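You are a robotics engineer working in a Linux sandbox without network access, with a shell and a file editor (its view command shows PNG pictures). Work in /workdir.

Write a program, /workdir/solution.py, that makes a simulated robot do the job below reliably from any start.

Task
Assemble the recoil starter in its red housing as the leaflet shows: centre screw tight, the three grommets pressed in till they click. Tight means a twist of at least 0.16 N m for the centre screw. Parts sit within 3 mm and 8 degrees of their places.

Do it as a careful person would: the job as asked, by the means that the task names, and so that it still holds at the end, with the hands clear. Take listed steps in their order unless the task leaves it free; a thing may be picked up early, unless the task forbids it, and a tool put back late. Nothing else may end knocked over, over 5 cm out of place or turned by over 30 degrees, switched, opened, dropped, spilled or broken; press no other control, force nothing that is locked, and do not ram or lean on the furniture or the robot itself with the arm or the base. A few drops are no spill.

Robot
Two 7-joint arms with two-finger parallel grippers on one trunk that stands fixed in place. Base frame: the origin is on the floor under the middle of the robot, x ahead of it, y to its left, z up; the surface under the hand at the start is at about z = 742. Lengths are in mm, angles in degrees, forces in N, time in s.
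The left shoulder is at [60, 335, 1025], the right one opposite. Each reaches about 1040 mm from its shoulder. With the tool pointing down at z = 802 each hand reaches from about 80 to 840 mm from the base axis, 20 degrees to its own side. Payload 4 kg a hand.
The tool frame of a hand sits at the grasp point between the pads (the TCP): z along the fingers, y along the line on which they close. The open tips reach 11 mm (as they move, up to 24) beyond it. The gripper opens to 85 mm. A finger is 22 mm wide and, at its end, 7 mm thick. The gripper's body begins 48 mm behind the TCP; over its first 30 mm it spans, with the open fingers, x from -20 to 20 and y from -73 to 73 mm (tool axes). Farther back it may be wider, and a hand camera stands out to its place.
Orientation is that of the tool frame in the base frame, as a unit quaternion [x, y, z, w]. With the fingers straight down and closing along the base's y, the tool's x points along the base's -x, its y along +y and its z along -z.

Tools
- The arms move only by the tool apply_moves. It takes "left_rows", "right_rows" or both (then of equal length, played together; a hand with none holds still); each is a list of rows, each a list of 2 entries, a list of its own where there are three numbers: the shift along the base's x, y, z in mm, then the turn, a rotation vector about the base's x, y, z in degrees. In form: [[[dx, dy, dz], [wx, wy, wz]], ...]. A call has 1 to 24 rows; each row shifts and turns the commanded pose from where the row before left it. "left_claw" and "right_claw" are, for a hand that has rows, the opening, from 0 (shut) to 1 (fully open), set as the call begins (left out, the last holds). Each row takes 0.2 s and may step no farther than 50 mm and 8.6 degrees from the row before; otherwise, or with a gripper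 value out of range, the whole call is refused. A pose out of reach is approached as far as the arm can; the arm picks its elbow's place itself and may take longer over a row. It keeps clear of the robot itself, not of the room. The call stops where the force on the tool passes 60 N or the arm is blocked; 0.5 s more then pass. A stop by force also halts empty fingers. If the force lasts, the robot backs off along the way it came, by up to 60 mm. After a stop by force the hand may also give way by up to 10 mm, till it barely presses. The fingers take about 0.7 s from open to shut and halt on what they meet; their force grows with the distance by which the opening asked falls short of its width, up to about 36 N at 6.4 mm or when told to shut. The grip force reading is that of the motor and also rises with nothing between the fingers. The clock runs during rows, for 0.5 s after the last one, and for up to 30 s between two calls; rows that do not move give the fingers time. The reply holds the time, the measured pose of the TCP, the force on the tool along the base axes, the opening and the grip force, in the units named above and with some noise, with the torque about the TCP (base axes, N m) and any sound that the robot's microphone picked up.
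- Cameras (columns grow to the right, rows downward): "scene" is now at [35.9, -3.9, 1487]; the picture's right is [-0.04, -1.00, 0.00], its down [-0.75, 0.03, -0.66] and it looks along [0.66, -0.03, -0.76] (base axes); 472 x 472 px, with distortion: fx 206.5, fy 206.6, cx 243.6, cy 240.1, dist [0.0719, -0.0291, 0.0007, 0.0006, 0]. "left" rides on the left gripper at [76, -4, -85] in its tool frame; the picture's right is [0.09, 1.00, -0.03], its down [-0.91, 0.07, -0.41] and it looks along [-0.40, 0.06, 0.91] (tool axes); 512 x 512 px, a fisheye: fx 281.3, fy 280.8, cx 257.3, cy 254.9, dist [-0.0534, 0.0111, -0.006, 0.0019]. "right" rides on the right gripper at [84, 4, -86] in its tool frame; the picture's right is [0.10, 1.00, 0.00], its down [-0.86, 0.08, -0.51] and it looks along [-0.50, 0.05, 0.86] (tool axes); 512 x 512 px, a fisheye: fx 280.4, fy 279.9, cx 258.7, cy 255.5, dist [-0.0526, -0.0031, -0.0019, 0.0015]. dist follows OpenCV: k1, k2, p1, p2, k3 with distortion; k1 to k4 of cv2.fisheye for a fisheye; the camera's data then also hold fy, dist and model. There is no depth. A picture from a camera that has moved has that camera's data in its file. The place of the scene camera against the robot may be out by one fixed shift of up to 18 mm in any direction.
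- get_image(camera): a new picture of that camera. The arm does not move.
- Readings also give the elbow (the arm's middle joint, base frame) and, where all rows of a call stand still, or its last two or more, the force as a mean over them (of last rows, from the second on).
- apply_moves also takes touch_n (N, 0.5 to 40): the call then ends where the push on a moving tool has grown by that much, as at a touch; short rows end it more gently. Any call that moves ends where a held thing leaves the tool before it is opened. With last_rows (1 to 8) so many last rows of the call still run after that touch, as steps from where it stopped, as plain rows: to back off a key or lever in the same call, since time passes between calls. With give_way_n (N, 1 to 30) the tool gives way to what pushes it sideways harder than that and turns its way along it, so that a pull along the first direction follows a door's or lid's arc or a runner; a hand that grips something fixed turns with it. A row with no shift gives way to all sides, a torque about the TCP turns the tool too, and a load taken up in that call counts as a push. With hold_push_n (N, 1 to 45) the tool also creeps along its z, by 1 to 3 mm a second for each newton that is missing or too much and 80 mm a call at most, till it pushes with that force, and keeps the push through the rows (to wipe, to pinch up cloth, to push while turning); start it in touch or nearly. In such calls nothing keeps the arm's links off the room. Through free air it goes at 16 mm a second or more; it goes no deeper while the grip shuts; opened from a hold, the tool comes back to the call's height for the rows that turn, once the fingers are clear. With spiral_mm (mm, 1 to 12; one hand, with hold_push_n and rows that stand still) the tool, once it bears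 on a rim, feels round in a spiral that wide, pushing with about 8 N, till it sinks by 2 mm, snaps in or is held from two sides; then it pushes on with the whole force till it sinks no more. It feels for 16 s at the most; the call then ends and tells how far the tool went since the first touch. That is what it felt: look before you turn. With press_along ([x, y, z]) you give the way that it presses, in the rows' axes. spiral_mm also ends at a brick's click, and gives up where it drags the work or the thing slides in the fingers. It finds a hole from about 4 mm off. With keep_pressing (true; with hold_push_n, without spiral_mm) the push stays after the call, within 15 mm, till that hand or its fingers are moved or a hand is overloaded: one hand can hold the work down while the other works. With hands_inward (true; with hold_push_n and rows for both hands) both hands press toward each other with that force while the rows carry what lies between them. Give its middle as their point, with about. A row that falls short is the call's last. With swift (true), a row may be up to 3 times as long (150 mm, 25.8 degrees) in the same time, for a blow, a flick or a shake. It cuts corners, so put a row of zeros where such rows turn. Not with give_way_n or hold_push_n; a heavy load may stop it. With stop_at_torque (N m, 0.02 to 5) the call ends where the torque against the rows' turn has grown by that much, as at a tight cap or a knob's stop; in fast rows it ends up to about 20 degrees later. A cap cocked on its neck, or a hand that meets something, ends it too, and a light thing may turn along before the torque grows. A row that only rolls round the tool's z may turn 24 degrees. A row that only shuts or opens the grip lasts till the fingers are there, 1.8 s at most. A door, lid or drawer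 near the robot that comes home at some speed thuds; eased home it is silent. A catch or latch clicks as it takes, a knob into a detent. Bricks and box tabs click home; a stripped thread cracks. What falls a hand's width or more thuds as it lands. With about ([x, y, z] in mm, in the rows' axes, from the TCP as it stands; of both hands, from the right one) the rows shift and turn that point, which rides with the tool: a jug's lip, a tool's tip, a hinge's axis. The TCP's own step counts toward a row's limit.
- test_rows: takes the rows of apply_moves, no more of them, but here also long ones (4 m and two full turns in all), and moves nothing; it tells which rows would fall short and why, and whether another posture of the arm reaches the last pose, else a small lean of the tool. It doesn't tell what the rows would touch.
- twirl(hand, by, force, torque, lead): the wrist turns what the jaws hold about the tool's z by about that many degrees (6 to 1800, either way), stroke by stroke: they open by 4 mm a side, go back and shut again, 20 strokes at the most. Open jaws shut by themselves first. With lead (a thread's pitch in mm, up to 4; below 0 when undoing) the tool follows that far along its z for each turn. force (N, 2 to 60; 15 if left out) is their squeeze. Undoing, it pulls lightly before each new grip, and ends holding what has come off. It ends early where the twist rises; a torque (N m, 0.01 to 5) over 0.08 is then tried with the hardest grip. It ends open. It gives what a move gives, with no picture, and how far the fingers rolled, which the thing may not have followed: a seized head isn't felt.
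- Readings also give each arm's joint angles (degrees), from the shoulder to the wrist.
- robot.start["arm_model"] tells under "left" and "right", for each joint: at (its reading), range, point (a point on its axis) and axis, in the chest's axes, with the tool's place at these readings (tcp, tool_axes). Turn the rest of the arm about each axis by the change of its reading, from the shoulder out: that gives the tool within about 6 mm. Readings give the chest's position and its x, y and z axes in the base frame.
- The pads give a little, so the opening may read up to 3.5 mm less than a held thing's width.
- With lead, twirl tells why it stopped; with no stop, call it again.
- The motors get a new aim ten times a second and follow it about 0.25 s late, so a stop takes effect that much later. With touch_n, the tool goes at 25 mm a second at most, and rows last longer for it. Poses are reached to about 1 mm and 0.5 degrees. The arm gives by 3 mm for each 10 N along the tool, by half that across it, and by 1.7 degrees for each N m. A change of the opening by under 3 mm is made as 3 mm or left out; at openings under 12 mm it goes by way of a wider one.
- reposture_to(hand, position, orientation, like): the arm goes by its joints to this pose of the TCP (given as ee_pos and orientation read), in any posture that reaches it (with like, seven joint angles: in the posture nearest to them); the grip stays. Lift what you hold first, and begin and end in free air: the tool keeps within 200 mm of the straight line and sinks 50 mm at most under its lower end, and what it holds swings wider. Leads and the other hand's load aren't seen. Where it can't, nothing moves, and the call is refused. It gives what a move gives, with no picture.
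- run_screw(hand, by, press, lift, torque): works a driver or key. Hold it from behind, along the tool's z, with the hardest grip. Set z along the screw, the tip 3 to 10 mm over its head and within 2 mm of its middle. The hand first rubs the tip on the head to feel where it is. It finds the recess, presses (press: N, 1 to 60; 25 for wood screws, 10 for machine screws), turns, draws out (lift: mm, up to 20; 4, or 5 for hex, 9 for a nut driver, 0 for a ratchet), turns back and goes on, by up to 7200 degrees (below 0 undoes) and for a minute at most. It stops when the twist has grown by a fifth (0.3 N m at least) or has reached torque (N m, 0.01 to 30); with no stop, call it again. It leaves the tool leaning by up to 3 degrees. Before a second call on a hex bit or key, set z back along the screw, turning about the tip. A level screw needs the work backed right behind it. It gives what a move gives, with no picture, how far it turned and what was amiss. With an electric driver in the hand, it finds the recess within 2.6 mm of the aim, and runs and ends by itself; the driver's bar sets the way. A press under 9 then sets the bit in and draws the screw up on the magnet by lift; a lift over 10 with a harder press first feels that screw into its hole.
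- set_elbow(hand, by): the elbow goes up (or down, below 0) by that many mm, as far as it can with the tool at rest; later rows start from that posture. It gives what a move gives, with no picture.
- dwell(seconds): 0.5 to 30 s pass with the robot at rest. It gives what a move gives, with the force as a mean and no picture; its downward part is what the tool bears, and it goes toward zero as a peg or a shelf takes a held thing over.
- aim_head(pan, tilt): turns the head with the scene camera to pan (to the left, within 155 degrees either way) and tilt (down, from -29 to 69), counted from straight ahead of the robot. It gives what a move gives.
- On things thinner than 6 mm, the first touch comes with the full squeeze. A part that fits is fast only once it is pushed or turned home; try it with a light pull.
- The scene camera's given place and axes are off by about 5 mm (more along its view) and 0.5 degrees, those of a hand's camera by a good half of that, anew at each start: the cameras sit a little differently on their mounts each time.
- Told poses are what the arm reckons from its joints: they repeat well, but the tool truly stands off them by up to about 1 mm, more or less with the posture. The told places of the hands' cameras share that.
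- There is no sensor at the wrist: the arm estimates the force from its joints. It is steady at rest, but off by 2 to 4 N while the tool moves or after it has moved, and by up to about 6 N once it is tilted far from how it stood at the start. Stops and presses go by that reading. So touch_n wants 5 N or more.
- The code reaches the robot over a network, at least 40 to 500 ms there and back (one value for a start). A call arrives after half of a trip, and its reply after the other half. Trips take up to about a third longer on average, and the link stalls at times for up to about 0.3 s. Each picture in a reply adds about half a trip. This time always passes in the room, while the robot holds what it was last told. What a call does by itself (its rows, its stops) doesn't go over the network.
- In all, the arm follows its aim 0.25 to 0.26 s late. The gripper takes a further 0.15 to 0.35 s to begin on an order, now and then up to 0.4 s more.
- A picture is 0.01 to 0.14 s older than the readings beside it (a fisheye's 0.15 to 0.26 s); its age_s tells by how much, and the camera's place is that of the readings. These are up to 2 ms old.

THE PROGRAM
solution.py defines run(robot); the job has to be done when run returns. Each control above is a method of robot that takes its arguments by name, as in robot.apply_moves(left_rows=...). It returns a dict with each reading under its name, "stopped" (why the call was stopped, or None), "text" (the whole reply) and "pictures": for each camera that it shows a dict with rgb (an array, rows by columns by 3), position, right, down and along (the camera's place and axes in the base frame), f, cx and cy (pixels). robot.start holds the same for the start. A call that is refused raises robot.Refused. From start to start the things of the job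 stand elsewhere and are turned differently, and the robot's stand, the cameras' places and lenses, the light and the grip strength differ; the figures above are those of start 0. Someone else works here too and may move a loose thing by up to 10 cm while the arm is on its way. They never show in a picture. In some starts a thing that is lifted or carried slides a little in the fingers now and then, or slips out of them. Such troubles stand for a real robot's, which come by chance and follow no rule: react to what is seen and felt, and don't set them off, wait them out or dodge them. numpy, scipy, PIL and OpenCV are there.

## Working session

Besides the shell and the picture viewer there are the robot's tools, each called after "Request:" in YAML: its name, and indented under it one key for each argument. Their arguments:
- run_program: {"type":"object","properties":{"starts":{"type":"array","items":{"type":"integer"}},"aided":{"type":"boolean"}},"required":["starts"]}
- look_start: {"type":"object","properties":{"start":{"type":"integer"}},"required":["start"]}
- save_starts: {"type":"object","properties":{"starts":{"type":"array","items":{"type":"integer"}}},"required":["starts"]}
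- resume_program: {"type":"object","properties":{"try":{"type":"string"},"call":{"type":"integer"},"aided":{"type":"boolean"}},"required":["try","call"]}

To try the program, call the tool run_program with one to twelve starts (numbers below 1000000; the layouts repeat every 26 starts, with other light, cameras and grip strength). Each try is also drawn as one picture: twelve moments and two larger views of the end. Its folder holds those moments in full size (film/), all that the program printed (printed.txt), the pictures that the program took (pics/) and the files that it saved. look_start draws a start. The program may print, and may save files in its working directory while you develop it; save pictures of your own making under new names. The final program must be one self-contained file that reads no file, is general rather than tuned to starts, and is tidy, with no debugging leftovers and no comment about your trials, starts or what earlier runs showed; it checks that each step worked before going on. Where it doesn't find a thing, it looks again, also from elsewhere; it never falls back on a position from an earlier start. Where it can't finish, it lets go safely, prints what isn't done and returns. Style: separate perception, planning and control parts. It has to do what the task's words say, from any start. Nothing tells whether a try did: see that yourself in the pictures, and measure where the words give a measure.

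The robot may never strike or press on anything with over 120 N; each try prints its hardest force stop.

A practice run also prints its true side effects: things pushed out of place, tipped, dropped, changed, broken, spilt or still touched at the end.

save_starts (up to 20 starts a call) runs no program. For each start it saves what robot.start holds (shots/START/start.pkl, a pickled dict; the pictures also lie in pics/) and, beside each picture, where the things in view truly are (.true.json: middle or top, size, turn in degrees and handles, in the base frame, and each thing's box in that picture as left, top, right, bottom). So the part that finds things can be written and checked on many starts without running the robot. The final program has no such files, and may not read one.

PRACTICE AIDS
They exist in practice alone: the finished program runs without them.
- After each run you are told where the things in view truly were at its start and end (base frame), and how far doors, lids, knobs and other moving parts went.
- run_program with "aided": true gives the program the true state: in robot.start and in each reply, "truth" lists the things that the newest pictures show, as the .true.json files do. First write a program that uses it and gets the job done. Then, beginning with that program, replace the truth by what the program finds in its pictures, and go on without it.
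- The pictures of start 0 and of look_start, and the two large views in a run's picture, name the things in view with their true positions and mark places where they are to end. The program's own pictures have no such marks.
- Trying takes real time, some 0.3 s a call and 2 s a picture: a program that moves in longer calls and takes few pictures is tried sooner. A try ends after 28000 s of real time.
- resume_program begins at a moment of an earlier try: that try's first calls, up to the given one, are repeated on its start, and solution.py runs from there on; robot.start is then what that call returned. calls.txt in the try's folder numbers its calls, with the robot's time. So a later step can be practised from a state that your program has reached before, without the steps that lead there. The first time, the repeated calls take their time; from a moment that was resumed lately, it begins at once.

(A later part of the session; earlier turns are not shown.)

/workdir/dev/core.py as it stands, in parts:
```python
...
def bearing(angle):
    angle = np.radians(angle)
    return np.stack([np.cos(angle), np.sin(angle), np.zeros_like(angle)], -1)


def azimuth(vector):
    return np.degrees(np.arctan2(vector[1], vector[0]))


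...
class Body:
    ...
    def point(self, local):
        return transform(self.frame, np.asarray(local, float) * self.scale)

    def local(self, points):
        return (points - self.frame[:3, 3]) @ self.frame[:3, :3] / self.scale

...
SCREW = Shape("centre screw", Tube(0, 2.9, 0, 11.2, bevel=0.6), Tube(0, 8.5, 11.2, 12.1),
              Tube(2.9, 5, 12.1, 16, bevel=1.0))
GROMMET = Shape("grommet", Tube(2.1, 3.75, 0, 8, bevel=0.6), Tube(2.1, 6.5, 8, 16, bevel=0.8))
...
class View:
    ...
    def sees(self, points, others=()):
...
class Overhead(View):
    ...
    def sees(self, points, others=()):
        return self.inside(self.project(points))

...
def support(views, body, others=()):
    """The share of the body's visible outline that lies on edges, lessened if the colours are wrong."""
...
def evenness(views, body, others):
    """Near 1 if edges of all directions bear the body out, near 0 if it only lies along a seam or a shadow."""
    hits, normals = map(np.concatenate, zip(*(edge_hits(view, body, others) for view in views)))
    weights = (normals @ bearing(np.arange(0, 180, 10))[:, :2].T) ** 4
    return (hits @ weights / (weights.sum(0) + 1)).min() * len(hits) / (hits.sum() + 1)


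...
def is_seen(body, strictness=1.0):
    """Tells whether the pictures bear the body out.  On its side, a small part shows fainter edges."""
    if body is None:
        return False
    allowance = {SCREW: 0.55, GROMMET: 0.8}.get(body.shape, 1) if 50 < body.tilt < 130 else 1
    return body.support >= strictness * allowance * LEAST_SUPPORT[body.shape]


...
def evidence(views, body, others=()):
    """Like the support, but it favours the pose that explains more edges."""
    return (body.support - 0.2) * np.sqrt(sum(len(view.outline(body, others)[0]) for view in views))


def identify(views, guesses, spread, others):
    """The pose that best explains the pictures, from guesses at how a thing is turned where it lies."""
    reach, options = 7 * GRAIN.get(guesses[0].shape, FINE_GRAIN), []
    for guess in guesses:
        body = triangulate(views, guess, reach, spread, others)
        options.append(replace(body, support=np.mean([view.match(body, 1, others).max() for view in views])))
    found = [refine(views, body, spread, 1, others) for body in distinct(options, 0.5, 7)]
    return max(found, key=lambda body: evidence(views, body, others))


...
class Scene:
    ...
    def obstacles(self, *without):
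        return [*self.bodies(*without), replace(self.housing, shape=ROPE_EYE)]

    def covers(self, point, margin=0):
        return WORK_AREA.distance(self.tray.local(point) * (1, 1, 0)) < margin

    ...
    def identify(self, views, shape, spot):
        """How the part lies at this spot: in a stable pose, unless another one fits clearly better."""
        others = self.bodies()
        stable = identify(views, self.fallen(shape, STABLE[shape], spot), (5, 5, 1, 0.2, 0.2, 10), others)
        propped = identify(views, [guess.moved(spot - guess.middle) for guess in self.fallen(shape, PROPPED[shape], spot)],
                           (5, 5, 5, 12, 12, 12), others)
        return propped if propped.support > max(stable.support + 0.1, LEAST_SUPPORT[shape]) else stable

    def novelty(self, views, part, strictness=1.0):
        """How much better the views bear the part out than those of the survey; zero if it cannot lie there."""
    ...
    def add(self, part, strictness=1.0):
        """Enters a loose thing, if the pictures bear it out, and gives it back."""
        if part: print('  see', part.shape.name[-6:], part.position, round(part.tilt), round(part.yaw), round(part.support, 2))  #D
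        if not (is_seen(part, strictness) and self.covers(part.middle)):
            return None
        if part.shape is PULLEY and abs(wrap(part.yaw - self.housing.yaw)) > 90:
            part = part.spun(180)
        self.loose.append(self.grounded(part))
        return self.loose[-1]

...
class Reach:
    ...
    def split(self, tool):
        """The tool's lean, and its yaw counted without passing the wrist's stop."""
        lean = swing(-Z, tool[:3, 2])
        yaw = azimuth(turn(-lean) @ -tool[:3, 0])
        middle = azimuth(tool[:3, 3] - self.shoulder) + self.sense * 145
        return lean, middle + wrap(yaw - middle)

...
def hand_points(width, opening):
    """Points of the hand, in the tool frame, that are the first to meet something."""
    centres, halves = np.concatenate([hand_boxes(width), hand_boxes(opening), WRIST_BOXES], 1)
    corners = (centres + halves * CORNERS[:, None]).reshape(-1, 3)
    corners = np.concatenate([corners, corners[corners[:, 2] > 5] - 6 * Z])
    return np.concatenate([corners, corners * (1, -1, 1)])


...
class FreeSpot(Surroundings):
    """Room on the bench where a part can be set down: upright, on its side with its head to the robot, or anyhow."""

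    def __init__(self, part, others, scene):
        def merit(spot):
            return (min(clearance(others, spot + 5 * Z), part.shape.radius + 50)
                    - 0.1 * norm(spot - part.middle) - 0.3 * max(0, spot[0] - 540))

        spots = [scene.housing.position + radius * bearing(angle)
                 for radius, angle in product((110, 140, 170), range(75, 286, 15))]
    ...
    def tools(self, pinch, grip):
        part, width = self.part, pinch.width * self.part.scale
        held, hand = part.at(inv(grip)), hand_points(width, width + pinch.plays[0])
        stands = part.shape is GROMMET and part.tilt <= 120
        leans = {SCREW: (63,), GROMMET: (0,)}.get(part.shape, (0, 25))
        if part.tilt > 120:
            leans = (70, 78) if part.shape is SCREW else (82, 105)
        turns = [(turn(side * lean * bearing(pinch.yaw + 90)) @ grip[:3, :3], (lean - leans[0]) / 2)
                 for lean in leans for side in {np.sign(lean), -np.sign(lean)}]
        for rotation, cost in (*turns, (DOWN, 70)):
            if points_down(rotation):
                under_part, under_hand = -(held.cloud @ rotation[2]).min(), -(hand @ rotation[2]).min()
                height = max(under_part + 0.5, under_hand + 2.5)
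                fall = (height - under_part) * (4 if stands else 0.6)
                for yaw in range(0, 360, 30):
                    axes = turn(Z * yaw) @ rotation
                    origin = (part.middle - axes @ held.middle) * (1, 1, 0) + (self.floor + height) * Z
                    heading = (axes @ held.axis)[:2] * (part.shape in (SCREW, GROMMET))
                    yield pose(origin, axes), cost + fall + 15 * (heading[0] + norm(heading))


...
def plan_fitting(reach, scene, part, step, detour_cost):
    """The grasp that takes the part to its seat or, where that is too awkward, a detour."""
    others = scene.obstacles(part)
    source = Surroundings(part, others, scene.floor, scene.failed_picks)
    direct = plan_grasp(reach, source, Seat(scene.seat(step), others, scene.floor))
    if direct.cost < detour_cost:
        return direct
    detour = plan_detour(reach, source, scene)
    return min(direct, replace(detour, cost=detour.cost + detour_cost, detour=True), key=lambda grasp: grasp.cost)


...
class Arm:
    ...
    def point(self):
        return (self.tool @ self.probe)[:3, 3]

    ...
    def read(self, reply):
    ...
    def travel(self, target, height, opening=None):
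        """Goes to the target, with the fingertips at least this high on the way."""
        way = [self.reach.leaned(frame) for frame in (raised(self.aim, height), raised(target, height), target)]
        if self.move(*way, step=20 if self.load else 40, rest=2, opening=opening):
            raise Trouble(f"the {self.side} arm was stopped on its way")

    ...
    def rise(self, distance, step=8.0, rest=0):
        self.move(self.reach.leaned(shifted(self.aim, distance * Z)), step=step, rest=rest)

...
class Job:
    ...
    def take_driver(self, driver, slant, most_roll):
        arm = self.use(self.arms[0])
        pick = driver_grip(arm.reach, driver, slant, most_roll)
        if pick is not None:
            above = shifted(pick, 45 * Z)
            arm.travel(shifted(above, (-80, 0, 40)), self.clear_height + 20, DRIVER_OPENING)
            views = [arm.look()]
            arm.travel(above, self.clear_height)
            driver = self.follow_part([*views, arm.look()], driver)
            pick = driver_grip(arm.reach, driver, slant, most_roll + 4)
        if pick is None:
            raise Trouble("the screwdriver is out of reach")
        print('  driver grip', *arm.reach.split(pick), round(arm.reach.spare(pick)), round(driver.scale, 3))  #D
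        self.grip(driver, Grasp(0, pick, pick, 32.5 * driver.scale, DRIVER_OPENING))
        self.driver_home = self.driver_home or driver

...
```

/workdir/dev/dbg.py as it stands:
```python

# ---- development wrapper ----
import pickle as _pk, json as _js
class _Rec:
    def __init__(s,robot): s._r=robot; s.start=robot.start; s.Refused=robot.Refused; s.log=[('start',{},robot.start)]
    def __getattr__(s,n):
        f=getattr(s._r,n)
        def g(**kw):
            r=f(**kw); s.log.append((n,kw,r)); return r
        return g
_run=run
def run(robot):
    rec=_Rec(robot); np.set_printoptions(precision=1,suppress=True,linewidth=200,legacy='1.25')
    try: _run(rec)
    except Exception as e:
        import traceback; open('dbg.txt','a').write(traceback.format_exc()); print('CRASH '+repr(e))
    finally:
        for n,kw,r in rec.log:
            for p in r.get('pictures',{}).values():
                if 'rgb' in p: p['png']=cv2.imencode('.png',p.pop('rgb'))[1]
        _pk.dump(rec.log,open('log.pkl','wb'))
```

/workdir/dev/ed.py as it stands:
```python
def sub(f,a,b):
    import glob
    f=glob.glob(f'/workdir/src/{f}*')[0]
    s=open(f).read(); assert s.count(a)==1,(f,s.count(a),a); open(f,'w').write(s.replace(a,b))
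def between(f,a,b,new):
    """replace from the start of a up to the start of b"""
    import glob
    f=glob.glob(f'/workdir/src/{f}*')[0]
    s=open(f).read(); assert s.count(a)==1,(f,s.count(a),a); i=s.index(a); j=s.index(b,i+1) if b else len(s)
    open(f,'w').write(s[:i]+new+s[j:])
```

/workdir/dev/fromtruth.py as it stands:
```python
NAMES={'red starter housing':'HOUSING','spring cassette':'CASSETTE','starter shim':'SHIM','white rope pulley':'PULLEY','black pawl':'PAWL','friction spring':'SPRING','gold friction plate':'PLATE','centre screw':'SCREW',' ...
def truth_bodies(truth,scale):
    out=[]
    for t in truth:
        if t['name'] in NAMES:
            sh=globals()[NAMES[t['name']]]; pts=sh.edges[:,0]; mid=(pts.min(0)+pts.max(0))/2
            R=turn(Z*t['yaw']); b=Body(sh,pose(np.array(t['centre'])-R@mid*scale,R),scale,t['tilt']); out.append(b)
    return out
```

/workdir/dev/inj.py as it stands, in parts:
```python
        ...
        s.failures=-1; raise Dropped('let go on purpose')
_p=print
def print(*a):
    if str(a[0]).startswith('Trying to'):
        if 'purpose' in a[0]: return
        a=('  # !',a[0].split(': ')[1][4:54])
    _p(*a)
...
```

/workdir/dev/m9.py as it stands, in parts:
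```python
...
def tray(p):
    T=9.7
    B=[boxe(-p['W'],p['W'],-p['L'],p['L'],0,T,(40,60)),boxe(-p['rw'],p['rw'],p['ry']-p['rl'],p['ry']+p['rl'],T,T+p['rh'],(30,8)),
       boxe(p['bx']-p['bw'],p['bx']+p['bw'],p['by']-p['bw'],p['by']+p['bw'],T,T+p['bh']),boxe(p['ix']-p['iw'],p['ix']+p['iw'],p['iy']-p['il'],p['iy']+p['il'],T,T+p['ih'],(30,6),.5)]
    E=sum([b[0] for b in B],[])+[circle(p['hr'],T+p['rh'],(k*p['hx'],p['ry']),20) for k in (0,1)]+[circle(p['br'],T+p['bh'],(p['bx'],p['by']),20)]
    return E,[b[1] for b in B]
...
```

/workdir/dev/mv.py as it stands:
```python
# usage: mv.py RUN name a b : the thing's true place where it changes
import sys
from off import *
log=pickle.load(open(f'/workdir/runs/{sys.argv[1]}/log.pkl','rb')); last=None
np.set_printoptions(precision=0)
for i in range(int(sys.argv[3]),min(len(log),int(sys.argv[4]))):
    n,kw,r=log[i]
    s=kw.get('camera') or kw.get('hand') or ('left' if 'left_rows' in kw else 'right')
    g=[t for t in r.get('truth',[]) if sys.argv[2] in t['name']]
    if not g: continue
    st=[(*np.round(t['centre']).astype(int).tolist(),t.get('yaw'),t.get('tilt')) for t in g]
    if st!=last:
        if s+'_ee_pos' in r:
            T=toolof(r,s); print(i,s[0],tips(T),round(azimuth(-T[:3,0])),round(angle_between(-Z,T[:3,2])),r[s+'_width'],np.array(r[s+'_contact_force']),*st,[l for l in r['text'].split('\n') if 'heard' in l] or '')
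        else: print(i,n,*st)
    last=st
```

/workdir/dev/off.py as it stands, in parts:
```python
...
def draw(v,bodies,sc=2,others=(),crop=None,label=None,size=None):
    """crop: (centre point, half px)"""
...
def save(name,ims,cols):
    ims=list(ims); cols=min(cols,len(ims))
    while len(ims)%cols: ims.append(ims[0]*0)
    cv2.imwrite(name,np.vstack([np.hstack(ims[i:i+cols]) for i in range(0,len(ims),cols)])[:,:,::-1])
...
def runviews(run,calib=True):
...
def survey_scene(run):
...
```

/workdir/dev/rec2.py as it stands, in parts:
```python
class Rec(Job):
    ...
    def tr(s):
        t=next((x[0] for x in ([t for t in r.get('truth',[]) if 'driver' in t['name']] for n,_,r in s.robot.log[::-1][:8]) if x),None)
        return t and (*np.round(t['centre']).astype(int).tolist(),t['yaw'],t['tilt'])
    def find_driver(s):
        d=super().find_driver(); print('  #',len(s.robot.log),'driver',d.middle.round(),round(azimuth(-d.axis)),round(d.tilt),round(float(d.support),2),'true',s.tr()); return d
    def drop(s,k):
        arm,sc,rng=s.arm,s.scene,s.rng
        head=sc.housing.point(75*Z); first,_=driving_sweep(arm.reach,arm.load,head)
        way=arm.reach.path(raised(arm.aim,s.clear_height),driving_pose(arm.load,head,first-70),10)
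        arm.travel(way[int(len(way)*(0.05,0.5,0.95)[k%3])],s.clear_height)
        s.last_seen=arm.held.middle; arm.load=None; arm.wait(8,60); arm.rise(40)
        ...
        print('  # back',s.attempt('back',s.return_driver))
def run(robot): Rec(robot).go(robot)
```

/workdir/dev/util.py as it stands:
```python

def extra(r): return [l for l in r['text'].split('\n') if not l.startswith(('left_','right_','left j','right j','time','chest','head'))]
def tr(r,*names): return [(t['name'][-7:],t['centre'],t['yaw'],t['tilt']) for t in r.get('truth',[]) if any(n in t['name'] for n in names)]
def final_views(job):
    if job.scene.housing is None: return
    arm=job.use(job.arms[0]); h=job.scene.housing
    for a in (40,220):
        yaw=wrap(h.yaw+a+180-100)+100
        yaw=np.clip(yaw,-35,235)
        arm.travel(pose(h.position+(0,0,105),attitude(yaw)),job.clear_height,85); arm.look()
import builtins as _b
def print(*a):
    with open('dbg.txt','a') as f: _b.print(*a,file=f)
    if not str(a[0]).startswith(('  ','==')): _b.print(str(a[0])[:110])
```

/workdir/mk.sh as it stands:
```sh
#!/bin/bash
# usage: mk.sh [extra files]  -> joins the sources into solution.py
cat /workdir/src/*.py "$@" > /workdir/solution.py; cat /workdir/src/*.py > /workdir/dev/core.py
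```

Request:
run_program:
  starts: [37,26,28,61]
  aided: true

```text
start 37: the program ran to its end; ended at 2331 s after 1058 calls; force stops 0; side effects: none; picture: runs/039_start37/film.png
truly, at the start (base frame, mm): red starter housing middle [607.0, 2.0, 766.0], turned -87.0 degrees; spring cassette middle [539.0, 158.0, 748.0], turned -65.0 degrees; starter shim middle [619.0, -122.0, 760.0], turned -88.0 degrees; white rope pulley middle [709.0, 184.0, 756.0], turned -126.0 degrees; black pawl middle [674.0, -90.0, 757.0], turned 16.0 degrees; black pawl middle [649.0, -94.0, 757.0], turned -3.0 degrees; friction spring middle [668.0, -151.0, 757.0], turned -104.0 degrees; gold friction plate middle [582.0, 299.0, 747.0], turned -75.0 degrees; centre screw middle [683.0, -157.0, 761.0], turned -92.0 degrees; rubber grommet middle [526.0, -103.0, 761.0], turned -87.0 degrees; rubber grommet middle [565.0, -132.0, 762.0], turned -74.0 degrees; rubber grommet middle [534.0, -189.0, 762.0], turned -93.0 degrees; orange ring nut middle [579.0, -362.0, 753.0], turned -48.0 degrees; iron impeller middle [487.0, -464.0, 756.0], turned -39.0 degrees; new filter middle [551.0, 433.0, 768.0], turned -89.0 degrees; red neck ring middle [624.0, -477.0, 746.0]
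truly, at the end (base frame, mm): red starter housing middle [605.0, 13.0, 766.0], turned -119.0 degrees; white rope pulley middle [599.0, 16.0, 773.0], turned -118.0 degrees; black pawl middle [595.0, -4.0, 783.0], turned -118.0 degrees; gold friction plate middle [598.0, 17.0, 792.0], turned 117.0 degrees; centre screw middle [598.0, 17.0, 785.0], turned -31.0 degrees; rubber grommet middle [545.0, -16.0, 771.0], turned -96.0 degrees; rubber grommet middle [597.0, 80.0, 771.0], turned -62.0 degrees; rubber grommet middle [654.0, -13.0, 771.0], turned -128.0 degrees; new filter middle [551.0, 433.0, 768.0], turned -89.0 degrees; iron impeller middle [487.0, -464.0, 756.0], turned -39.0 degrees; orange ring nut middle [579.0, -362.0, 753.0], turned -48.0 degrees; cream diffuser middle [502.0, -589.0, 767.0], turned -69.0 degrees; red neck ring middle [624.0, -477.0, 746.0]; scrap tray middle [729.0, 430.0, 758.0], turned -103.0 degrees; blue pump casing middle [700.0, -572.0, 776.0], turned -91.0 degrees; grey hose tail middle [778.0, -419.0, 765.0], turned -124.0 degrees
The starter is assembled.

start 26: the program ran to its end; ended at 1755 s after 691 calls; force stops 0; side effects: none; picture: runs/039_start26/film.png
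truly, at the start (base frame, mm): red starter housing middle [659.0, 16.0, 765.0], turned -87.0 degrees; spring cassette middle [525.0, 104.0, 748.0], turned -54.0 degrees; starter shim middle [629.0, -131.0, 758.0], turned -102.0 degrees; white rope pulley middle [697.0, 169.0, 755.0], turned -102.0 degrees; black pawl middle [710.0, -136.0, 756.0], turned -3.0 degrees; black pawl middle [673.0, -134.0, 756.0], turned 10.0 degrees; friction spring middle [615.0, -186.0, 756.0], turned -74.0 degrees; gold friction plate middle [526.0, 281.0, 747.0], turned -88.0 degrees; centre screw middle [708.0, -164.0, 760.0], turned -84.0 degrees; rubber grommet middle [558.0, -101.0, 761.0], turned -96.0 degrees; rubber grommet middle [535.0, -151.0, 761.0], turned -94.0 degrees; rubber grommet middle [550.0, -177.0, 761.0], turned -96.0 degrees; cross screwdriver middle [777.0, 30.0, 758.0], turned -113.0 degrees; scrap tray middle [772.0, 374.0, 756.0], turned -146.0 degrees; new filter middle [558.0, 516.0, 768.0], turned -61.0 degrees; orange ring nut middle [625.0, -392.0, 753.0], turned -39.0 degrees
truly, at the end (base frame, mm): red starter housing middle [659.0, 16.0, 765.0], turned -87.0 degrees; white rope pulley middle [651.0, 15.0, 772.0], turned -87.0 degrees; black pawl middle [658.0, -4.0, 782.0], turned -89.0 degrees; black pawl middle [643.0, 35.0, 782.0], turned 92.0 degrees; gold friction plate middle [651.0, 15.0, 791.0], turned 71.0 degrees; centre screw middle [514.0, 16.0, 748.0], turned 78.0 degrees; rubber grommet middle [558.0, -101.0, 761.0], turned -96.0 degrees; rubber grommet middle [535.0, -151.0, 761.0], turned -94.0 degrees; rubber grommet middle [550.0, -177.0, 761.0], turned -96.0 degrees; iron impeller middle [529.0, -487.0, 755.0], turned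 -116.0 degrees; new filter middle [558.0, 516.0, 768.0], turned -61.0 degrees; orange ring nut middle [625.0, -392.0, 753.0], turned -39.0 degrees; red neck ring middle [615.0, -465.0, 745.0]; cream diffuser middle [454.0, -613.0, 768.0], turned -66.0 degrees; grey hose tail middle [726.0, -405.0, 765.0], turned -90.0 degrees; blue pump casing middle [664.0, -586.0, 776.0], turned -96.0 degrees
Not done: fit the centre screw, run the screw down, tighten the screw, put the screwdriver back, fit grommet 1

start 28: the program ran to its end; ended at 2505 s after 1191 calls; force stops 0; side effects: none; picture: runs/039_start28/film.png
truly, at the start (base frame, mm): red starter housing middle [578.0, -19.0, 760.0], turned -71.0 degrees; spring cassette middle [466.0, 165.0, 743.0], turned -63.0 degrees; starter shim middle [598.0, -140.0, 756.0], turned -94.0 degrees; white rope pulley middle [645.0, 183.0, 750.0], turned -89.0 degrees; black pawl middle [663.0, -120.0, 751.0], turned 7.0 degrees; black pawl middle [634.0, -118.0, 751.0], turned -4.0 degrees; friction spring middle [578.0, -185.0, 751.0], turned -103.0 degrees; gold friction plate middle [474.0, 255.0, 742.0], turned -79.0 degrees; centre screw middle [640.0, -213.0, 755.0], turned -77.0 degrees; rubber grommet middle [526.0, -118.0, 756.0], turned -94.0 degrees; rubber grommet middle [503.0, -138.0, 755.0], turned -100.0 degrees; rubber grommet middle [494.0, -198.0, 755.0], turned -76.0 degrees; orange ring nut middle [531.0, -347.0, 748.0], turned -38.0 degrees; iron impeller middle [478.0, -498.0, 750.0], turned -72.0 degrees; red neck ring middle [568.0, -478.0, 741.0]; grey hose tail middle [678.0, -474.0, 759.0], turned -140.0 degrees
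truly, at the end (base frame, mm): red starter housing middle [583.0, -24.0, 760.0], turned -79.0 degrees; white rope pulley middle [576.0, -25.0, 766.0], turned -78.0 degrees; black pawl middle [586.0, -42.0, 776.0], turned -82.0 degrees; black pawl middle [566.0, -8.0, 776.0], turned 105.0 degrees; gold friction plate middle [575.0, -25.0, 785.0], turned -158.0 degrees; centre screw middle [576.0, -25.0, 778.0], turned -83.0 degrees; rubber grommet middle [526.0, -118.0, 756.0], turned -94.0 degrees; rubber grommet middle [503.0, -138.0, 755.0], turned -100.0 degrees; rubber grommet middle [494.0, -198.0, 755.0], turned -76.0 degrees; orange ring nut middle [531.0, -347.0, 748.0], turned -38.0 degrees; iron impeller middle [478.0, -498.0, 750.0], turned -72.0 degrees; new filter middle [607.0, 427.0, 764.0], turned -48.0 degrees; red neck ring middle [568.0, -478.0, 741.0]; grey hose tail middle [678.0, -474.0, 759.0], turned -140.0 degrees; cream diffuser middle [512.0, -646.0, 762.0], turned -137.0 degrees; scrap tray middle [733.0, 446.0, 753.0], turned -81.0 degrees
Not done: tighten the screw, put the screwdriver back, fit grommet 1, press grommet 1 in, fit grommet 2, press

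start 61: the program ran to its end; ended at 2587 s after 1124 calls; force stops 0; side effects: none; picture: runs/039_start61/film.png
truly, at the start (base frame, mm): red starter housing middle [613.0, 41.0, 770.0], turned -89.0 degrees; spring cassette middle [493.0, 175.0, 753.0], turned -37.0 degrees; starter shim middle [624.0, -88.0, 763.0], turned -81.0 degrees; white rope pulley middle [665.0, 212.0, 760.0], turned -116.0 degrees; black pawl middle [696.0, -63.0, 761.0], turned 3.0 degrees; black pawl middle [636.0, -123.0, 761.0], turned 142.0 degrees; friction spring middle [652.0, -53.0, 761.0], turned -96.0 degrees; gold friction plate middle [569.0, 344.0, 752.0], turned -75.0 degrees; centre screw middle [700.0, -129.0, 769.0], turned -88.0 degrees; rubber grommet middle [535.0, -56.0, 765.0], turned -75.0 degrees; rubber grommet middle [538.0, -87.0, 765.0], turned -94.0 degrees; rubber grommet middle [544.0, -146.0, 766.0], turned -89.0 degrees; orange ring nut middle [625.0, -309.0, 759.0], turned -68.0 degrees; iron impeller middle [514.0, -416.0, 761.0], turned -119.0 degrees; red neck ring middle [629.0, -386.0, 751.0]; scrap tray middle [693.0, 441.0, 762.0], turned -110.0 degrees
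truly, at the end (base frame, mm): red starter housing middle [618.0, 32.0, 770.0], turned -115.0 degrees; white rope pulley middle [612.0, 35.0, 776.0], turned -115.0 degrees; black pawl middle [610.0, 16.0, 785.0], turned -113.0 degrees; gold friction plate middle [612.0, 35.0, 794.0], turned 165.0 degrees; centre screw middle [612.0, 35.0, 788.0], turned -23.0 degrees; rubber grommet middle [535.0, -56.0, 765.0], turned -75.0 degrees; rubber grommet middle [538.0, -87.0, 765.0], turned -94.0 degrees; rubber grommet middle [544.0, -146.0, 766.0], turned -89.0 degrees; iron impeller middle [514.0, -416.0, 761.0], turned -119.0 degrees; orange ring nut middle [625.0, -309.0, 759.0], turned -68.0 degrees; red neck ring middle [629.0, -386.0, 751.0]; new filter middle [539.0, 600.0, 776.0], turned -83.0 degrees; cream diffuser middle [522.0, -605.0, 773.0], turned -72.0 degrees; scrap tray middle [693.0, 441.0, 762.0], turned -110.0 degrees; blue pump casing middle [717.0, -555.0, 782.0], turned -129.0 degrees; grey hose tail middle [784.0, -412.0, 770.0], turned -38.0 degrees
Not done: tighten the screw, put the screwdriver back, fit grommet 1, press grommet 1 in, fit grommet 2, press
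```

```bash
cd /workdir; cat > dev/h2.sh <<'E'
#!/bin/bash
for r in "$@"; do echo; echo "#### $r"; grep "^  #" /workdir/runs/$r/dbg.txt | cut -c5- | sed 's/\. / /g; s/\.\]/]/; s/\.0,/,/g; s/  */ /g; s/, /,/g; s/\[ /[/; s/ tilt / t/; s/ true /\//; s/ cost / c/; s/ lean / l/; s/DIRECT/Dir/; s/TOPPLE/Top/; s/centre //; s/fingers //; s/ driver / /; s/screwdriver/drv/' | tr '\n' ';' | sed 's/;drop/\ndrop/g'; done
E
chmod +x dev/h2.sh; dev/h2.sh 039_start37 039_start26 039_start28 039_start61 | cut -c1-900
```

```text
#### 039_start37
drop spring cassette 0.41;56 Dir [633 85 749] t0/(630,84,748,-63,0) c2 l0 0
drop spring cassette 0.18;85 Dir [650 63 762] t32/(647,62,764,-69,32) c7 l32 0
drop rope pulley 0.35;180 Dir [666 102 756] t0/(666,102,756,-104,0) c0 l0 0
drop rope pulley 0.51;216 Dir [695 -6 773] t23/(695,-6,774,-93,23) c3 l3 22
drop friction plate 0.48;375 Dir [633 83 748] t0/(633,83,747,-114,0) c0 l0 0
drop friction plate 0.81;407 Dir [626 -15 786] t29/(625,-14,786,-178,27) c3 l7 23;478 Dir [682 -116 760] t64/(682,-115,758,-41,63) c37 l57 7;693 [772 -32 753] -93 86 0.65/(772,-32,758,-93,0)
drop at 0.96;718 [798 -49 753] -96 86 0.64/(799,-50,751,-96,157);747 [798 -50 754] -91 86 0.61/(799,-50,751,-91,157)
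drop at 0.42;773 [661 52 755] -79 83 0.46/(660,51,758,-81,22);796 [772 -33 753] -93 86 0.63/(771,-33,758,-94,22);871 [771 -31 754] -92 86 0.63/(769,-31,758,-94,22);
#### 039_start26
drop spring cassette 0.41;61 Dir [638 96 764] t34/(633,95,763,-77,34) c9 l34 0
drop spring cassette 0.42;90 Dir [677 35 770] t39/(674,37,767,-98,39) c14 l31 8
drop rope pulley 0.97
drop friction plate 0.53;317 Dir [643 119 748] t1/(642,120,747,-135,0) c0 l1 0
drop friction plate 0.59;345 Dir [679 61 777] t15/(679,61,776,161,16) c1 l8 7;423 ASIDE [686 -169 759] t61/(686,-168,758,-142,63) c38 l4 3;! screw was not found.;! screw was not found.;! screw was not found.;
#### 039_start28
drop spring cassette 0.28;55 Dir [528 90 743] t0/(526,88,743,-65,0) c2 l0 0
drop spring cassette 0.75;86 Dir [602 -11 778] t18/(599,-12,779,-70,19) c4 l18 0;! rope pulley slipped out of the fingers.
drop rope pulley 0.65;! rope pulley slipped out of the fingers.;215 Dir [646 185 750] t0/(647,185,750,-79,0) c0 l0 0
drop rope pulley 0.25;246 Dir [639 92 750] t0/(639,92,750,-74,0) c0 l0 0;! friction spring slipped out of the fingers.
drop friction plate 0.86;444 Dir [656 -41 743] t0/(656,-42,742,-108,0) c1 l0 0;! friction plate slipped out of the fingers.;474 Dir [657 -42 740] t0/(656,-42,742,-108,0) c108 l0 0
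drop friction plate 0.96;524 ASIDE [635 -165 755] t62/(635,-166,753,-78,61) c41 l4 3;558 ASIDE [542 85 744] t63/(543,85,743,84,63) c44 l5 3;589 ASIDE [543 86 744] t65/(544,86,743,86,63) c50 l5 5;! screw slipped out of the fingers.;616 ASIDE [507 151 744] t63/(508,151,743,-116,63) c39 l4 3;648 ASIDE [527 143 744] t62/(528,144,743,-97,63) c43 l4 3;678 ASIDE [527 144 744] t64/(528,144,743,-95,63) c50 l5 5;707 Dir [527 145 744] t62/(528,145,743,-90,63) c51 l32 30;998 [770 -13 747] -95 86 0.67/(770,-13,753,-95,0)
drop at 0.61;! drv was not found.;! drv was not found.;! drv was not found.;
#### 039_start61
drop spring cassette 0.15;55 Dir [545 139 753] t0/(543,138,753,-59,0) c2 l0 0
drop spring cassette 0.43;84 Dir [644 64 779] t0/(641,64,780,-82,0) c2 l0 0
drop rope pulley 1.0
drop friction plate 0.45;311 Dir [628 136 752] t1/(628,137,752,-146,0) c1 l1 0
drop friction plate 0.41;342 Dir [659 37 778] t0/(659,38,779,-159,0) c1 l8 8;403 ASIDE [658 -119 764] t64/(657,-118,763,-101,63) c41 l5 3;439 ASIDE [500 12 753] t63/(501,13,753,114,63) c46 l5 3;469 ASIDE [500 12 753] t63/(500,14,753,118,63) c50 l5 3;! screw was not found.;569 ASIDE [499 13 754] t63/(500,13,753,120,63) c39 l5 3;602 ASIDE [499 14 754] t62/(500,15,753,120,63) c43 l4 3;634 ASIDE [499 13 753] t63/(500,14,753,118,63) c50 l5 3;664 ASIDE [498 13 754] t62/(499,14,753,117,63) c53 l4 3;694 Dir [501 13 754] t62/(502,14,753,119,63) c42 l47 15;950 [767 161 758] -89 86 0.72/(768,162,762,-88,0)
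drop at 0.29;976 [718 138 758] -69 86 0.76/(720,139,755,-68,157)
drop at 0.32;! drv was not found.;! drv was not found.;! drv was not found.;
```

```bash
cd /workdir && ./py dev/mv.py 039_start28 driver 1005 1200 | tail -3; ./py dev/mv.py 039_start61 driver 985 1200 | tail -3; for r in 28 61; do tail -30 runs/039_start$r/dbg.txt | grep "see driver" | head -6 | tr '\n' ' '; echo; done; cat > /tmp/a.py <<'E'
from off import *
ims=[]
for run,k0 in (('039_start28',1025),('039_start61',1003)):
    V,log=runviews(run)
    ks=[k for k in V if k>k0][1:12:4]; print(ks)
    ims+=[draw(V[a],[],sc=.8,label=str(a)) for a in ks]
save('/tmp/a.png',ims,3)
E
./py /tmp/a.py
```

```text
1012 l [775.  41. 767.] 76 48 33.1 [-1. -0. -2.] (770, -13, 772, -96.0, 0) 
1013 l [775.  42. 837.] 76 48 33.1 [-0. -1. -4.] (770, -13, 842, -96.0, 0) 
1014 l [775.  42. 837.] 76 48 60.0 [ 0. -1. -4.] (790, -27, 750, -98.0, 79) 
988 l [700. 188. 779.] 101 49 30.5 [-1.  1. -1.] (720, 139, 776, -67.0, 157) 
989 l [671. 133. 978.] 62 41 30.5 [0. 1. 1.] (676, 86, 956, -82.0, 119) 
990 l [671. 134. 978.] 62 41 60.5 [0. 1. 2.] (808, 140, 762, -81.0, 43) ['heard: thud']
  see driver [ 768.2 -123.9  737.8] 85 74 0.67   see driver [ 766.2 -123.4  740.6] 86 81 0.58   see driver [ 770.  -119.   740.9] 85 83 0.56   see driver [ 767.5 -126.6  738.4] 86 79 0.63   see driver [ 770.7 -121.4  740.8] 86 80 0.45   see driver [827.2 184.2 756.6] 91 96 0.34 
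  see driver [820.8  47.  747.5] 84 99 0.56   see driver [461.4 -75.8 747.1] 83 9 0.04   see driver [603.7 -72.4 753.3] 79 118 0.05   see driver [807.6  53.  762.3] 90 -176 0.54   see driver [620.9 -67.3 738.8] 84 60 0.03   see driver [510.1   1.9 756.5] 86 49 0.1 
[1029, 1039, 1048]
[1008, 1017, 1026]
```

View /tmp/a.png

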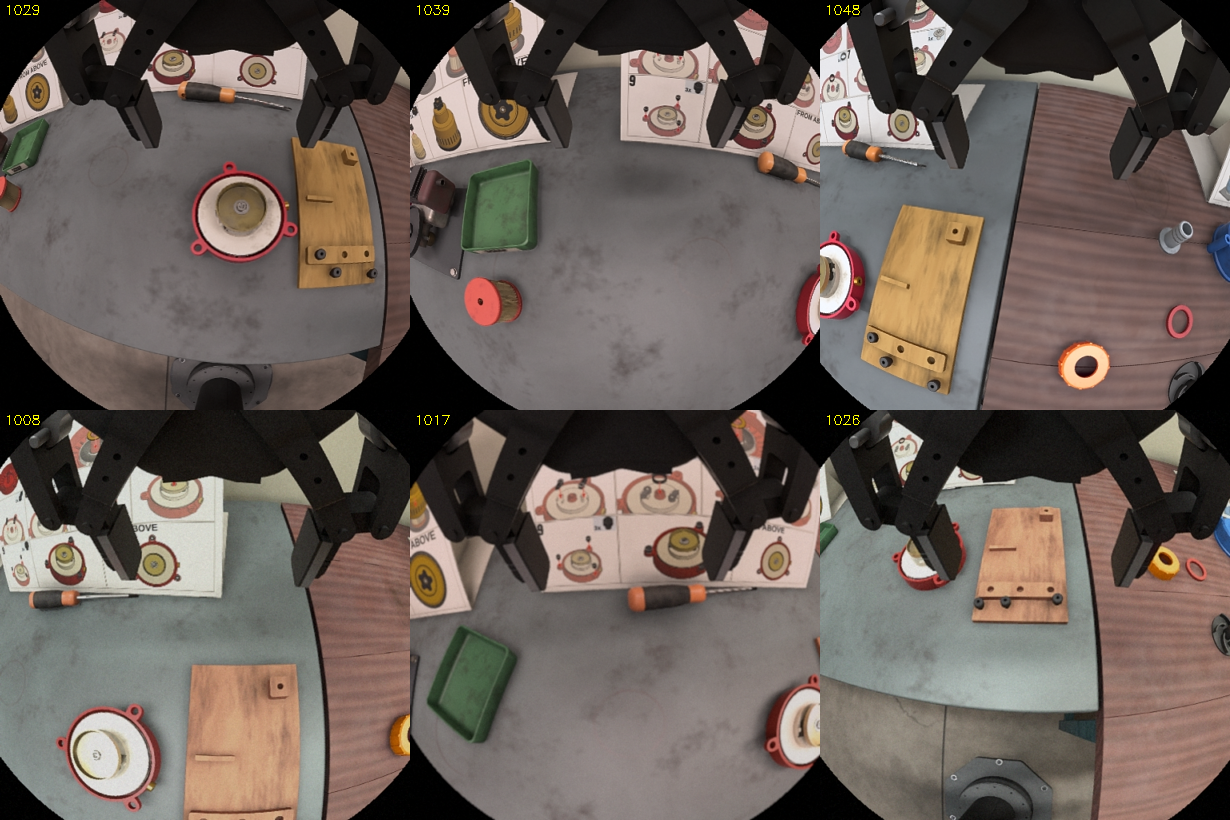

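```bash
cd /workdir && grep -n "WORK_AREA =" -B1 -A2 src/10_geometry.py; sed -n '/423 ASIDE/,$p' runs/039_start26/dbg.txt | grep -o "(51[0-9], [12][0-9], [^)]*)\|confirm \[51[0-9].*" | head -8; for r in 37 28 61; do sed -n '/== fit the centre/,/== run the/p' runs/039_start$r/dbg.txt | grep "insert\|sits" | cut -c1-90; done; cat > /tmp/a.py <<'E'
from off import *
import core
sc,V,log,m=survey_scene('039_start26')
ks=[k for k in V if k>438][:6]; vs=[V[k] for k in ks]
sc.loose=[]
p=sc.identify(vs[:3],SCREW,np.array([514,16,750.])); print(p.middle,p.tilt,p.support,evenness(vs[:3],p,[]))
print(sc.tray.local(np.array([799,85,758.])))
ims=[draw(v,[],crop=((514,16,750),25),size=220,label=str(k)) for k,v in zip(ks,vs)]+[draw(v,[p],crop=((514,16,750),25),size=220,label=str(round(support([v],p),2))) for v in vs]
save('/tmp/a.png',ims,6)
E
./py /tmp/a.py; grep -h "find tray" runs/039_start{37,28,61}/dbg.txt
```

```text
325-# In the tray's frame: the bench from its front edge to the foot of the leaflet.
326:WORK_AREA = box((-600, 185), (-210, 178), (-20, 100))
327-
328-CORNERS = np.array(list(product((1, -1), repeat=3)))
(512, 15, 748, 63, 0.31, 0.29, 0.88)
(512, 15, 748, 63, 0.3, 0.29, 0.9)
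confirm [510.7  15.  749.9] 180 0.4 0.0 0.8
(513, 15, 749, 63, 0.46, 0.0, 0.36)
(511, 15, 751, 180, 0.32, 0.0, 0.88)
(511, 15, 750, 180, 0.33, 0.0, 0.89)
(515, 21, 751, 0, 0.34, 0.0, 0.86)
(511, 15, 749, 180, 0.49, 0.48, 0.89)
  insert [-0.  -0.   0.4] True [-0.1  0.3  0.6] 6 call 496
  sits [ 0.  -0.7  0.1] 0.9 0 0.69
  insert [ 0.  -0.2 -0.1] True [ 0.1 -0.2  4.7] 1 call 727
  insert [-0.1  0.1  0.3] True [0.1 0.6 7.8] 0 call 737
  insert [ 0.1 -0.  -0. ] True [-0.1  1.1  7.4] 1 call 747
  insert [ 0.2 -0.1  0.4] True [ 0.4 -0.9  5.1] 0 call 759
  insert [ 0.2 -0.1  0.4] True [-0.3 -0.5  5.1] 1 call 767
  insert [-0.1 -0.3  0.3] True [0.8 0.5 4. ] 2 call 777
  insert [ 0.2  0.1 -0.8] True [-0.1  1.9  4. ] -1 call 785
  sits [-0.3 -0.6 -0.5] 1.9 0 0.68
  insert [-0.1 -0.1 -0.3] True [-0.3 -0.9  1. ] 2 call 715
  sits [ 0.2  1.2 -0.5] 2.1 0 0.62
[511.97  15.65 752.71] 179.9833585891266 0.22537671 0.7610928380400217
[-244.34  148.99   15.42]
  find tray (array([ 620.2, -138.4,  742.5]), 0.77)
  find tray (array([ 590.6, -158.7,  738.1]), 0.73)
  find tray (array([622.1, -99.6, 748.6]), 0.73)
```

View /tmp/a.png

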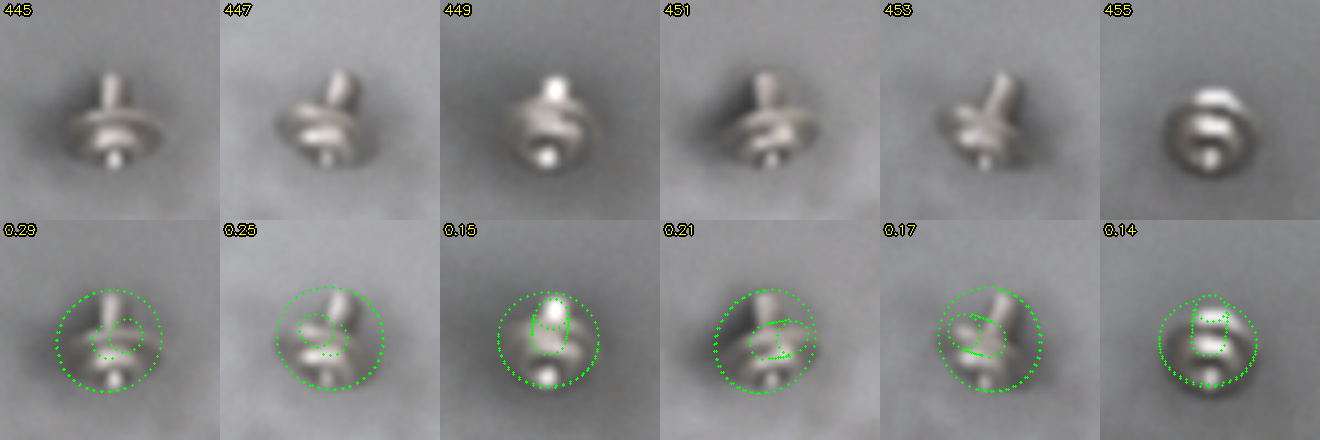

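```bash
cd /workdir && cat > /tmp/e.py <<'E'
from ed import *
sub('30','''    corners = np.concatenate([corners, corners[corners[:, 2] > 5] - 6 * Z])
''','''    corners = np.concatenate([corners, *(corners[corners[:, 2] > 5] - back * Z for back in (2, 4, 6))])
''')
sub('30','''cost + fall + 15 * (heading[0] + norm(heading))''','''cost + fall + 15 * (norm(heading) - heading @ bearing(105)[:2])''')
sub('30','''upright, on its side with its head to the robot, or anyhow''','''upright, on its side with its head to the left, or anyhow''')
sub('30','''    """The grasp that takes the part to its seat or, where that is too awkward, a detour."""
    others = scene.obstacles(part)
''','''    """The grasp that takes the part to its seat or, where that is too awkward, a detour.

    A detour is worth less for the screw, which cannot be set down upright.
    """
    detour_cost += 20 * (part.shape is SCREW)
    others = scene.obstacles(part)
''')
sub('25','''    allowance = {SCREW: 0.55, GROMMET: 0.8}.get(body.shape, 1) if 50 < body.tilt < 130 else 1
''','''    allowance = {SCREW: (1, 0.52, 1.15), GROMMET: (1, 0.8, 1)}.get(body.shape, (1, 1, 1))[round(body.tilt / 95)]
''')
sub('25','''    return max(found, key=lambda body: evidence(views, body, others))
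''','''    return max(found, key=lambda body: (is_seen(body), evidence(views, body, others)))
''')
sub('25','''self.covers(part.middle)):
            return None''','''self.covers(part.middle, part.shape.radius / 3)):
            return None''')
E
./py /tmp/e.py; ./mk.sh dev/util.py dev/dbg.py;  cat > /tmp/a.py <<'E'
from off import *
import core,re
for run,near,k0,k1 in (('039_start26',(514,16,750),438,700),('039_start61',(500,14,754),425,690),('036_start37',(500,146,751),370,520)):
    sc,V,log,m=survey_scene(run); sc.loose=[]
    ks=[k for k in V if k0<k<k1 and V[k].sees(np.array([near],float))[0] and norm(V[k].eye-near)<260 and V[k].last[V[k].side+'_width']>80]
    out=[]
    for i in range(0,min(len(ks)-2,30),3):
        vs=[V[k] for k in ks[i:i+3]]; t=[t for t in vs[0].truth if 'centre screw' in t['name']]
        if not t: continue
        p=sc.identify(vs,SCREW,np.array(t[0]['centre'])+(-2,1,1)); out.append((round(p.tilt),round(azimuth(p.axis)),round(float(p.support),2),round(float(sc.novelty(vs,p)),2)))
    print(run,t[0]['tilt'],t[0]['yaw'],out,flush=True)
E
./py /tmp/a.py; ./py dev/pl.py 036_start37 2 "((7,(63,63)),(8,(90,180)))"
```

```text
039_start26 63 78.0 [(180, -179, 0.23, 0.0), (63, 177, 0.33, 0.31), (63, 173, 0.35, 0.33), (63, 178, 0.3, 0.29), (63, 167, 0.32, 0.0), (180, 38, 0.34, 0.0), (63, -176, 0.26, 0.26), (63, 174, 0.34, 0.33), (63, 176, 0.38, 0.36), (63, 169, 0.38, 0.36)]
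039_start61 63 120.0 [(63, 176, 0.36, 0.35), (63, 178, 0.38, 0.37), (63, 178, 0.34, 0.33), (63, 180, 0.35, 0.34), (63, -180, 0.31, 0.29), (63, -177, 0.35, 0.34), (63, 179, 0.35, 0.34), (63, -59, 0.33, 0.31), (63, -175, 0.38, 0.37), (63, -177, 0.5, 0.48)]
036_start37 180 -135.0 [(180, -176, 0.68, 0.65), (180, -55, 0.72, 0.69), (180, 167, 0.7, 0.55), (63, -112, 0.26, 0.0)]
centre screw 63 ['81 drag20', '32 [48, 15] t0', '58D [3, 3] t63', '28 [48, 15] t0'] 92
centre screw 63 ['57 [55, 8] t0', '28 [48, 15] t0', '31 [48, 15] t0', '83 drag20'] 90
grommet 90 ['46 [60, 30] t0', '61 drag12', '59 [61, 30] t0', '49 [60, 30] t0'] 69
grommet 180 ['65D [30, 45] t105', '61 drag12', '73D [38, 37] t105', '72D [38, 37] t105'] 48
```

```bash
cd /workdir && python3 - <<'E'
s=open('/workdir/dev/rec2.py').read()
s=s.replace("arm.travel(way[int(len(way)*(0.05,0.5,0.95)[k%3])],s.clear_height)","arm.rise(70,rest=1) if k!=1 else arm.travel(way[int(len(way)*0.3)],s.clear_height); print('  # drop',k)")
s=s.replace("'true',s.tr())","'true',s.tr(),'ty',round(s.scene.tray.local(d.point(160*Z))[1]))")
s=s.replace("def run(robot):","""_p=print
def print(*a):
    if str(a[0]).startswith('Trying to'): a=('  # !',a[0].split(': ')[1][4:54])
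    _p(*a)
def run(robot):""")
open('/workdir/dev/rec2.py','w').write(s)
E
./mk.sh dev/util.py dev/rec2.py dev/dbg.py
```

```text
(no output)
```

Request:
run_program:
  starts: [28,26]
  aided: true

```text
start 28: the program ran to its end; ended at 368 s after 203 calls; force stops 0; side effects: none; picture: runs/040_start28/film.png
truly, at the start (base frame, mm): red starter housing middle [578.0, -19.0, 760.0], turned -71.0 degrees; spring cassette middle [466.0, 165.0, 743.0], turned -63.0 degrees; starter shim middle [598.0, -140.0, 756.0], turned -94.0 degrees; white rope pulley middle [645.0, 183.0, 750.0], turned -89.0 degrees; black pawl middle [663.0, -120.0, 751.0], turned 7.0 degrees; black pawl middle [634.0, -118.0, 751.0], turned -4.0 degrees; friction spring middle [578.0, -185.0, 751.0], turned -103.0 degrees; gold friction plate middle [474.0, 255.0, 742.0], turned -79.0 degrees; centre screw middle [640.0, -213.0, 755.0], turned -77.0 degrees; rubber grommet middle [526.0, -118.0, 756.0], turned -94.0 degrees; rubber grommet middle [503.0, -138.0, 755.0], turned -100.0 degrees; rubber grommet middle [494.0, -198.0, 755.0], turned -76.0 degrees; orange ring nut middle [531.0, -347.0, 748.0], turned -38.0 degrees; iron impeller middle [478.0, -498.0, 750.0], turned -72.0 degrees; red neck ring middle [568.0, -478.0, 741.0]; grey hose tail middle [678.0, -474.0, 759.0], turned -140.0 degrees
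truly, at the end (base frame, mm): red starter housing middle [578.0, -19.0, 760.0], turned -71.0 degrees; spring cassette middle [466.0, 165.0, 743.0], turned -63.0 degrees; starter shim middle [598.0, -140.0, 756.0], turned -94.0 degrees; white rope pulley middle [645.0, 183.0, 750.0], turned -89.0 degrees; black pawl middle [663.0, -120.0, 751.0], turned 7.0 degrees; black pawl middle [634.0, -118.0, 751.0], turned -4.0 degrees; friction spring middle [578.0, -185.0, 751.0], turned -103.0 degrees; gold friction plate middle [474.0, 255.0, 742.0], turned -79.0 degrees; centre screw middle [640.0, -213.0, 755.0], turned -77.0 degrees; rubber grommet middle [526.0, -118.0, 756.0], turned -94.0 degrees; rubber grommet middle [503.0, -138.0, 755.0], turned -100.0 degrees; rubber grommet middle [494.0, -198.0, 755.0], turned -76.0 degrees; orange ring nut middle [531.0, -347.0, 748.0], turned -38.0 degrees; iron impeller middle [478.0, -498.0, 750.0], turned -72.0 degrees; new filter middle [607.0, 427.0, 764.0], turned -48.0 degrees; red neck ring middle [568.0, -478.0, 741.0]

start 26: the program ran to its end; ended at 645 s after 353 calls; force stops 0; side effects: none; picture: runs/040_start26/film.png
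truly, at the start (base frame, mm): red starter housing middle [659.0, 16.0, 765.0], turned -87.0 degrees; spring cassette middle [525.0, 104.0, 748.0], turned -54.0 degrees; starter shim middle [629.0, -131.0, 758.0], turned -102.0 degrees; white rope pulley middle [697.0, 169.0, 755.0], turned -102.0 degrees; black pawl middle [710.0, -136.0, 756.0], turned -3.0 degrees; black pawl middle [673.0, -134.0, 756.0], turned 10.0 degrees; friction spring middle [615.0, -186.0, 756.0], turned -74.0 degrees; gold friction plate middle [526.0, 281.0, 747.0], turned -88.0 degrees; centre screw middle [708.0, -164.0, 760.0], turned -84.0 degrees; rubber grommet middle [558.0, -101.0, 761.0], turned -96.0 degrees; rubber grommet middle [535.0, -151.0, 761.0], turned -94.0 degrees; rubber grommet middle [550.0, -177.0, 761.0], turned -96.0 degrees; cross screwdriver middle [777.0, 30.0, 758.0], turned -113.0 degrees; scrap tray middle [772.0, 374.0, 756.0], turned -146.0 degrees; new filter middle [558.0, 516.0, 768.0], turned -61.0 degrees; orange ring nut middle [625.0, -392.0, 753.0], turned -39.0 degrees
truly, at the end (base frame, mm): red starter housing middle [647.0, 2.0, 765.0], turned -91.0 degrees; spring cassette middle [525.0, 104.0, 748.0], turned -54.0 degrees; starter shim middle [629.0, -131.0, 758.0], turned -102.0 degrees; white rope pulley middle [696.0, 170.0, 755.0], turned -103.0 degrees; black pawl middle [710.0, -136.0, 756.0], turned -3.0 degrees; black pawl middle [673.0, -134.0, 756.0], turned 10.0 degrees; friction spring middle [615.0, -186.0, 756.0], turned -74.0 degrees; gold friction plate middle [526.0, 281.0, 747.0], turned -88.0 degrees; centre screw middle [708.0, -164.0, 760.0], turned -84.0 degrees; rubber grommet middle [558.0, -101.0, 761.0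], turned -96.0 degrees; rubber grommet middle [535.0, -151.0, 761.0], turned -94.0 degrees; rubber grommet middle [550.0, -177.0, 761.0], turned -96.0 degrees; cross screwdriver middle [778.0, 31.0, 758.0], turned -113.0 degrees; recoil starter leaflet middle [945.0, 8.0, 869.0], turned -93.0 degrees; iron impeller middle [529.0, -487.0, 755.0], turned -116.0 degrees; orange ring nut middle [625.0, -392.0, 753.0], turned -39.0 degrees
```

```bash
cd /workdir && dev/h2.sh 040_start28 040_start26 | cut -c1-700; echo; grep -h "  down\|driver grip\|  width" runs/040_start28/dbg.txt | cut -c1-60 | tr '\n' ' ' | sed 's/driver grip/\n/g'; ./py dev/mv.py 040_start28 driver 190 210 | tail -1
```

```text
#### 040_start28
29 [771 -12 749] -94 86 0.59/(770,-13,753,-95,0) ty 176;-> True
drop 0;! drv was not found.;! drv was not found.;! drv was not found.;-> False;
#### 040_start26
29 [775 29 755] -114 87 0.67/(777,30,758,-113,0) ty 150;53 [766 26 754] -99 86 0.64/(765,27,758,-99,0) ty 126;-> True
drop 0;77 [806 1 755] -114 87 0.65/(804,2,750,-114,173) ty 183;102 [798 1 754] -94 86 0.65/(796,3,750,-95,173) ty 155;-> True
drop 1;126 [751 -26 758] -123 89 0.69/(748,-24,760,-124,22) ty 140;151 [779 29 754] -99 86 0.71/(777,30,758,-100,22) ty 138;-> True
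drop 2;173 [717 22 754] -63 86 0.6/(716,22,758,-63,15) ty 42;! met something over the drv.;191 [717 22 755] -63 86 0.64/(716,22,758,-63,15) ty 42;! met something over the drv.;212 [718 22 754] -62 86 0.61/(716,22,758,-63,15) ty 42;! met something over the drv.;231 [717 21 755] -62 86 0.58/(715,22,758,-63,17) ty 41;! met something over the drv.;248 [717 22 755] -63 87 0.74/(715,22,758,-63,17) ty 41;! met something over the drv.;271 [717 21 754] -62 86 0.6/(715,22,758,-63,17) ty 42;! met something over the drv.;290 [717 22 755] -62 86 0.64/(715,22,758,-63,17) ty 42;! met something over the drv.;309 [717 22 754] -63 86 0.7/(715,22,758,-63,17) ty 42;! met something over the drv.;330 [717 21 754]

  
 [-47.   -1.5   0. ] 80.8719819851997 10 0.99   down False [-0.5 -0.1 -0.1]   width 0.9 190 get_image (793, -30, 750, -96.0, 79)
```

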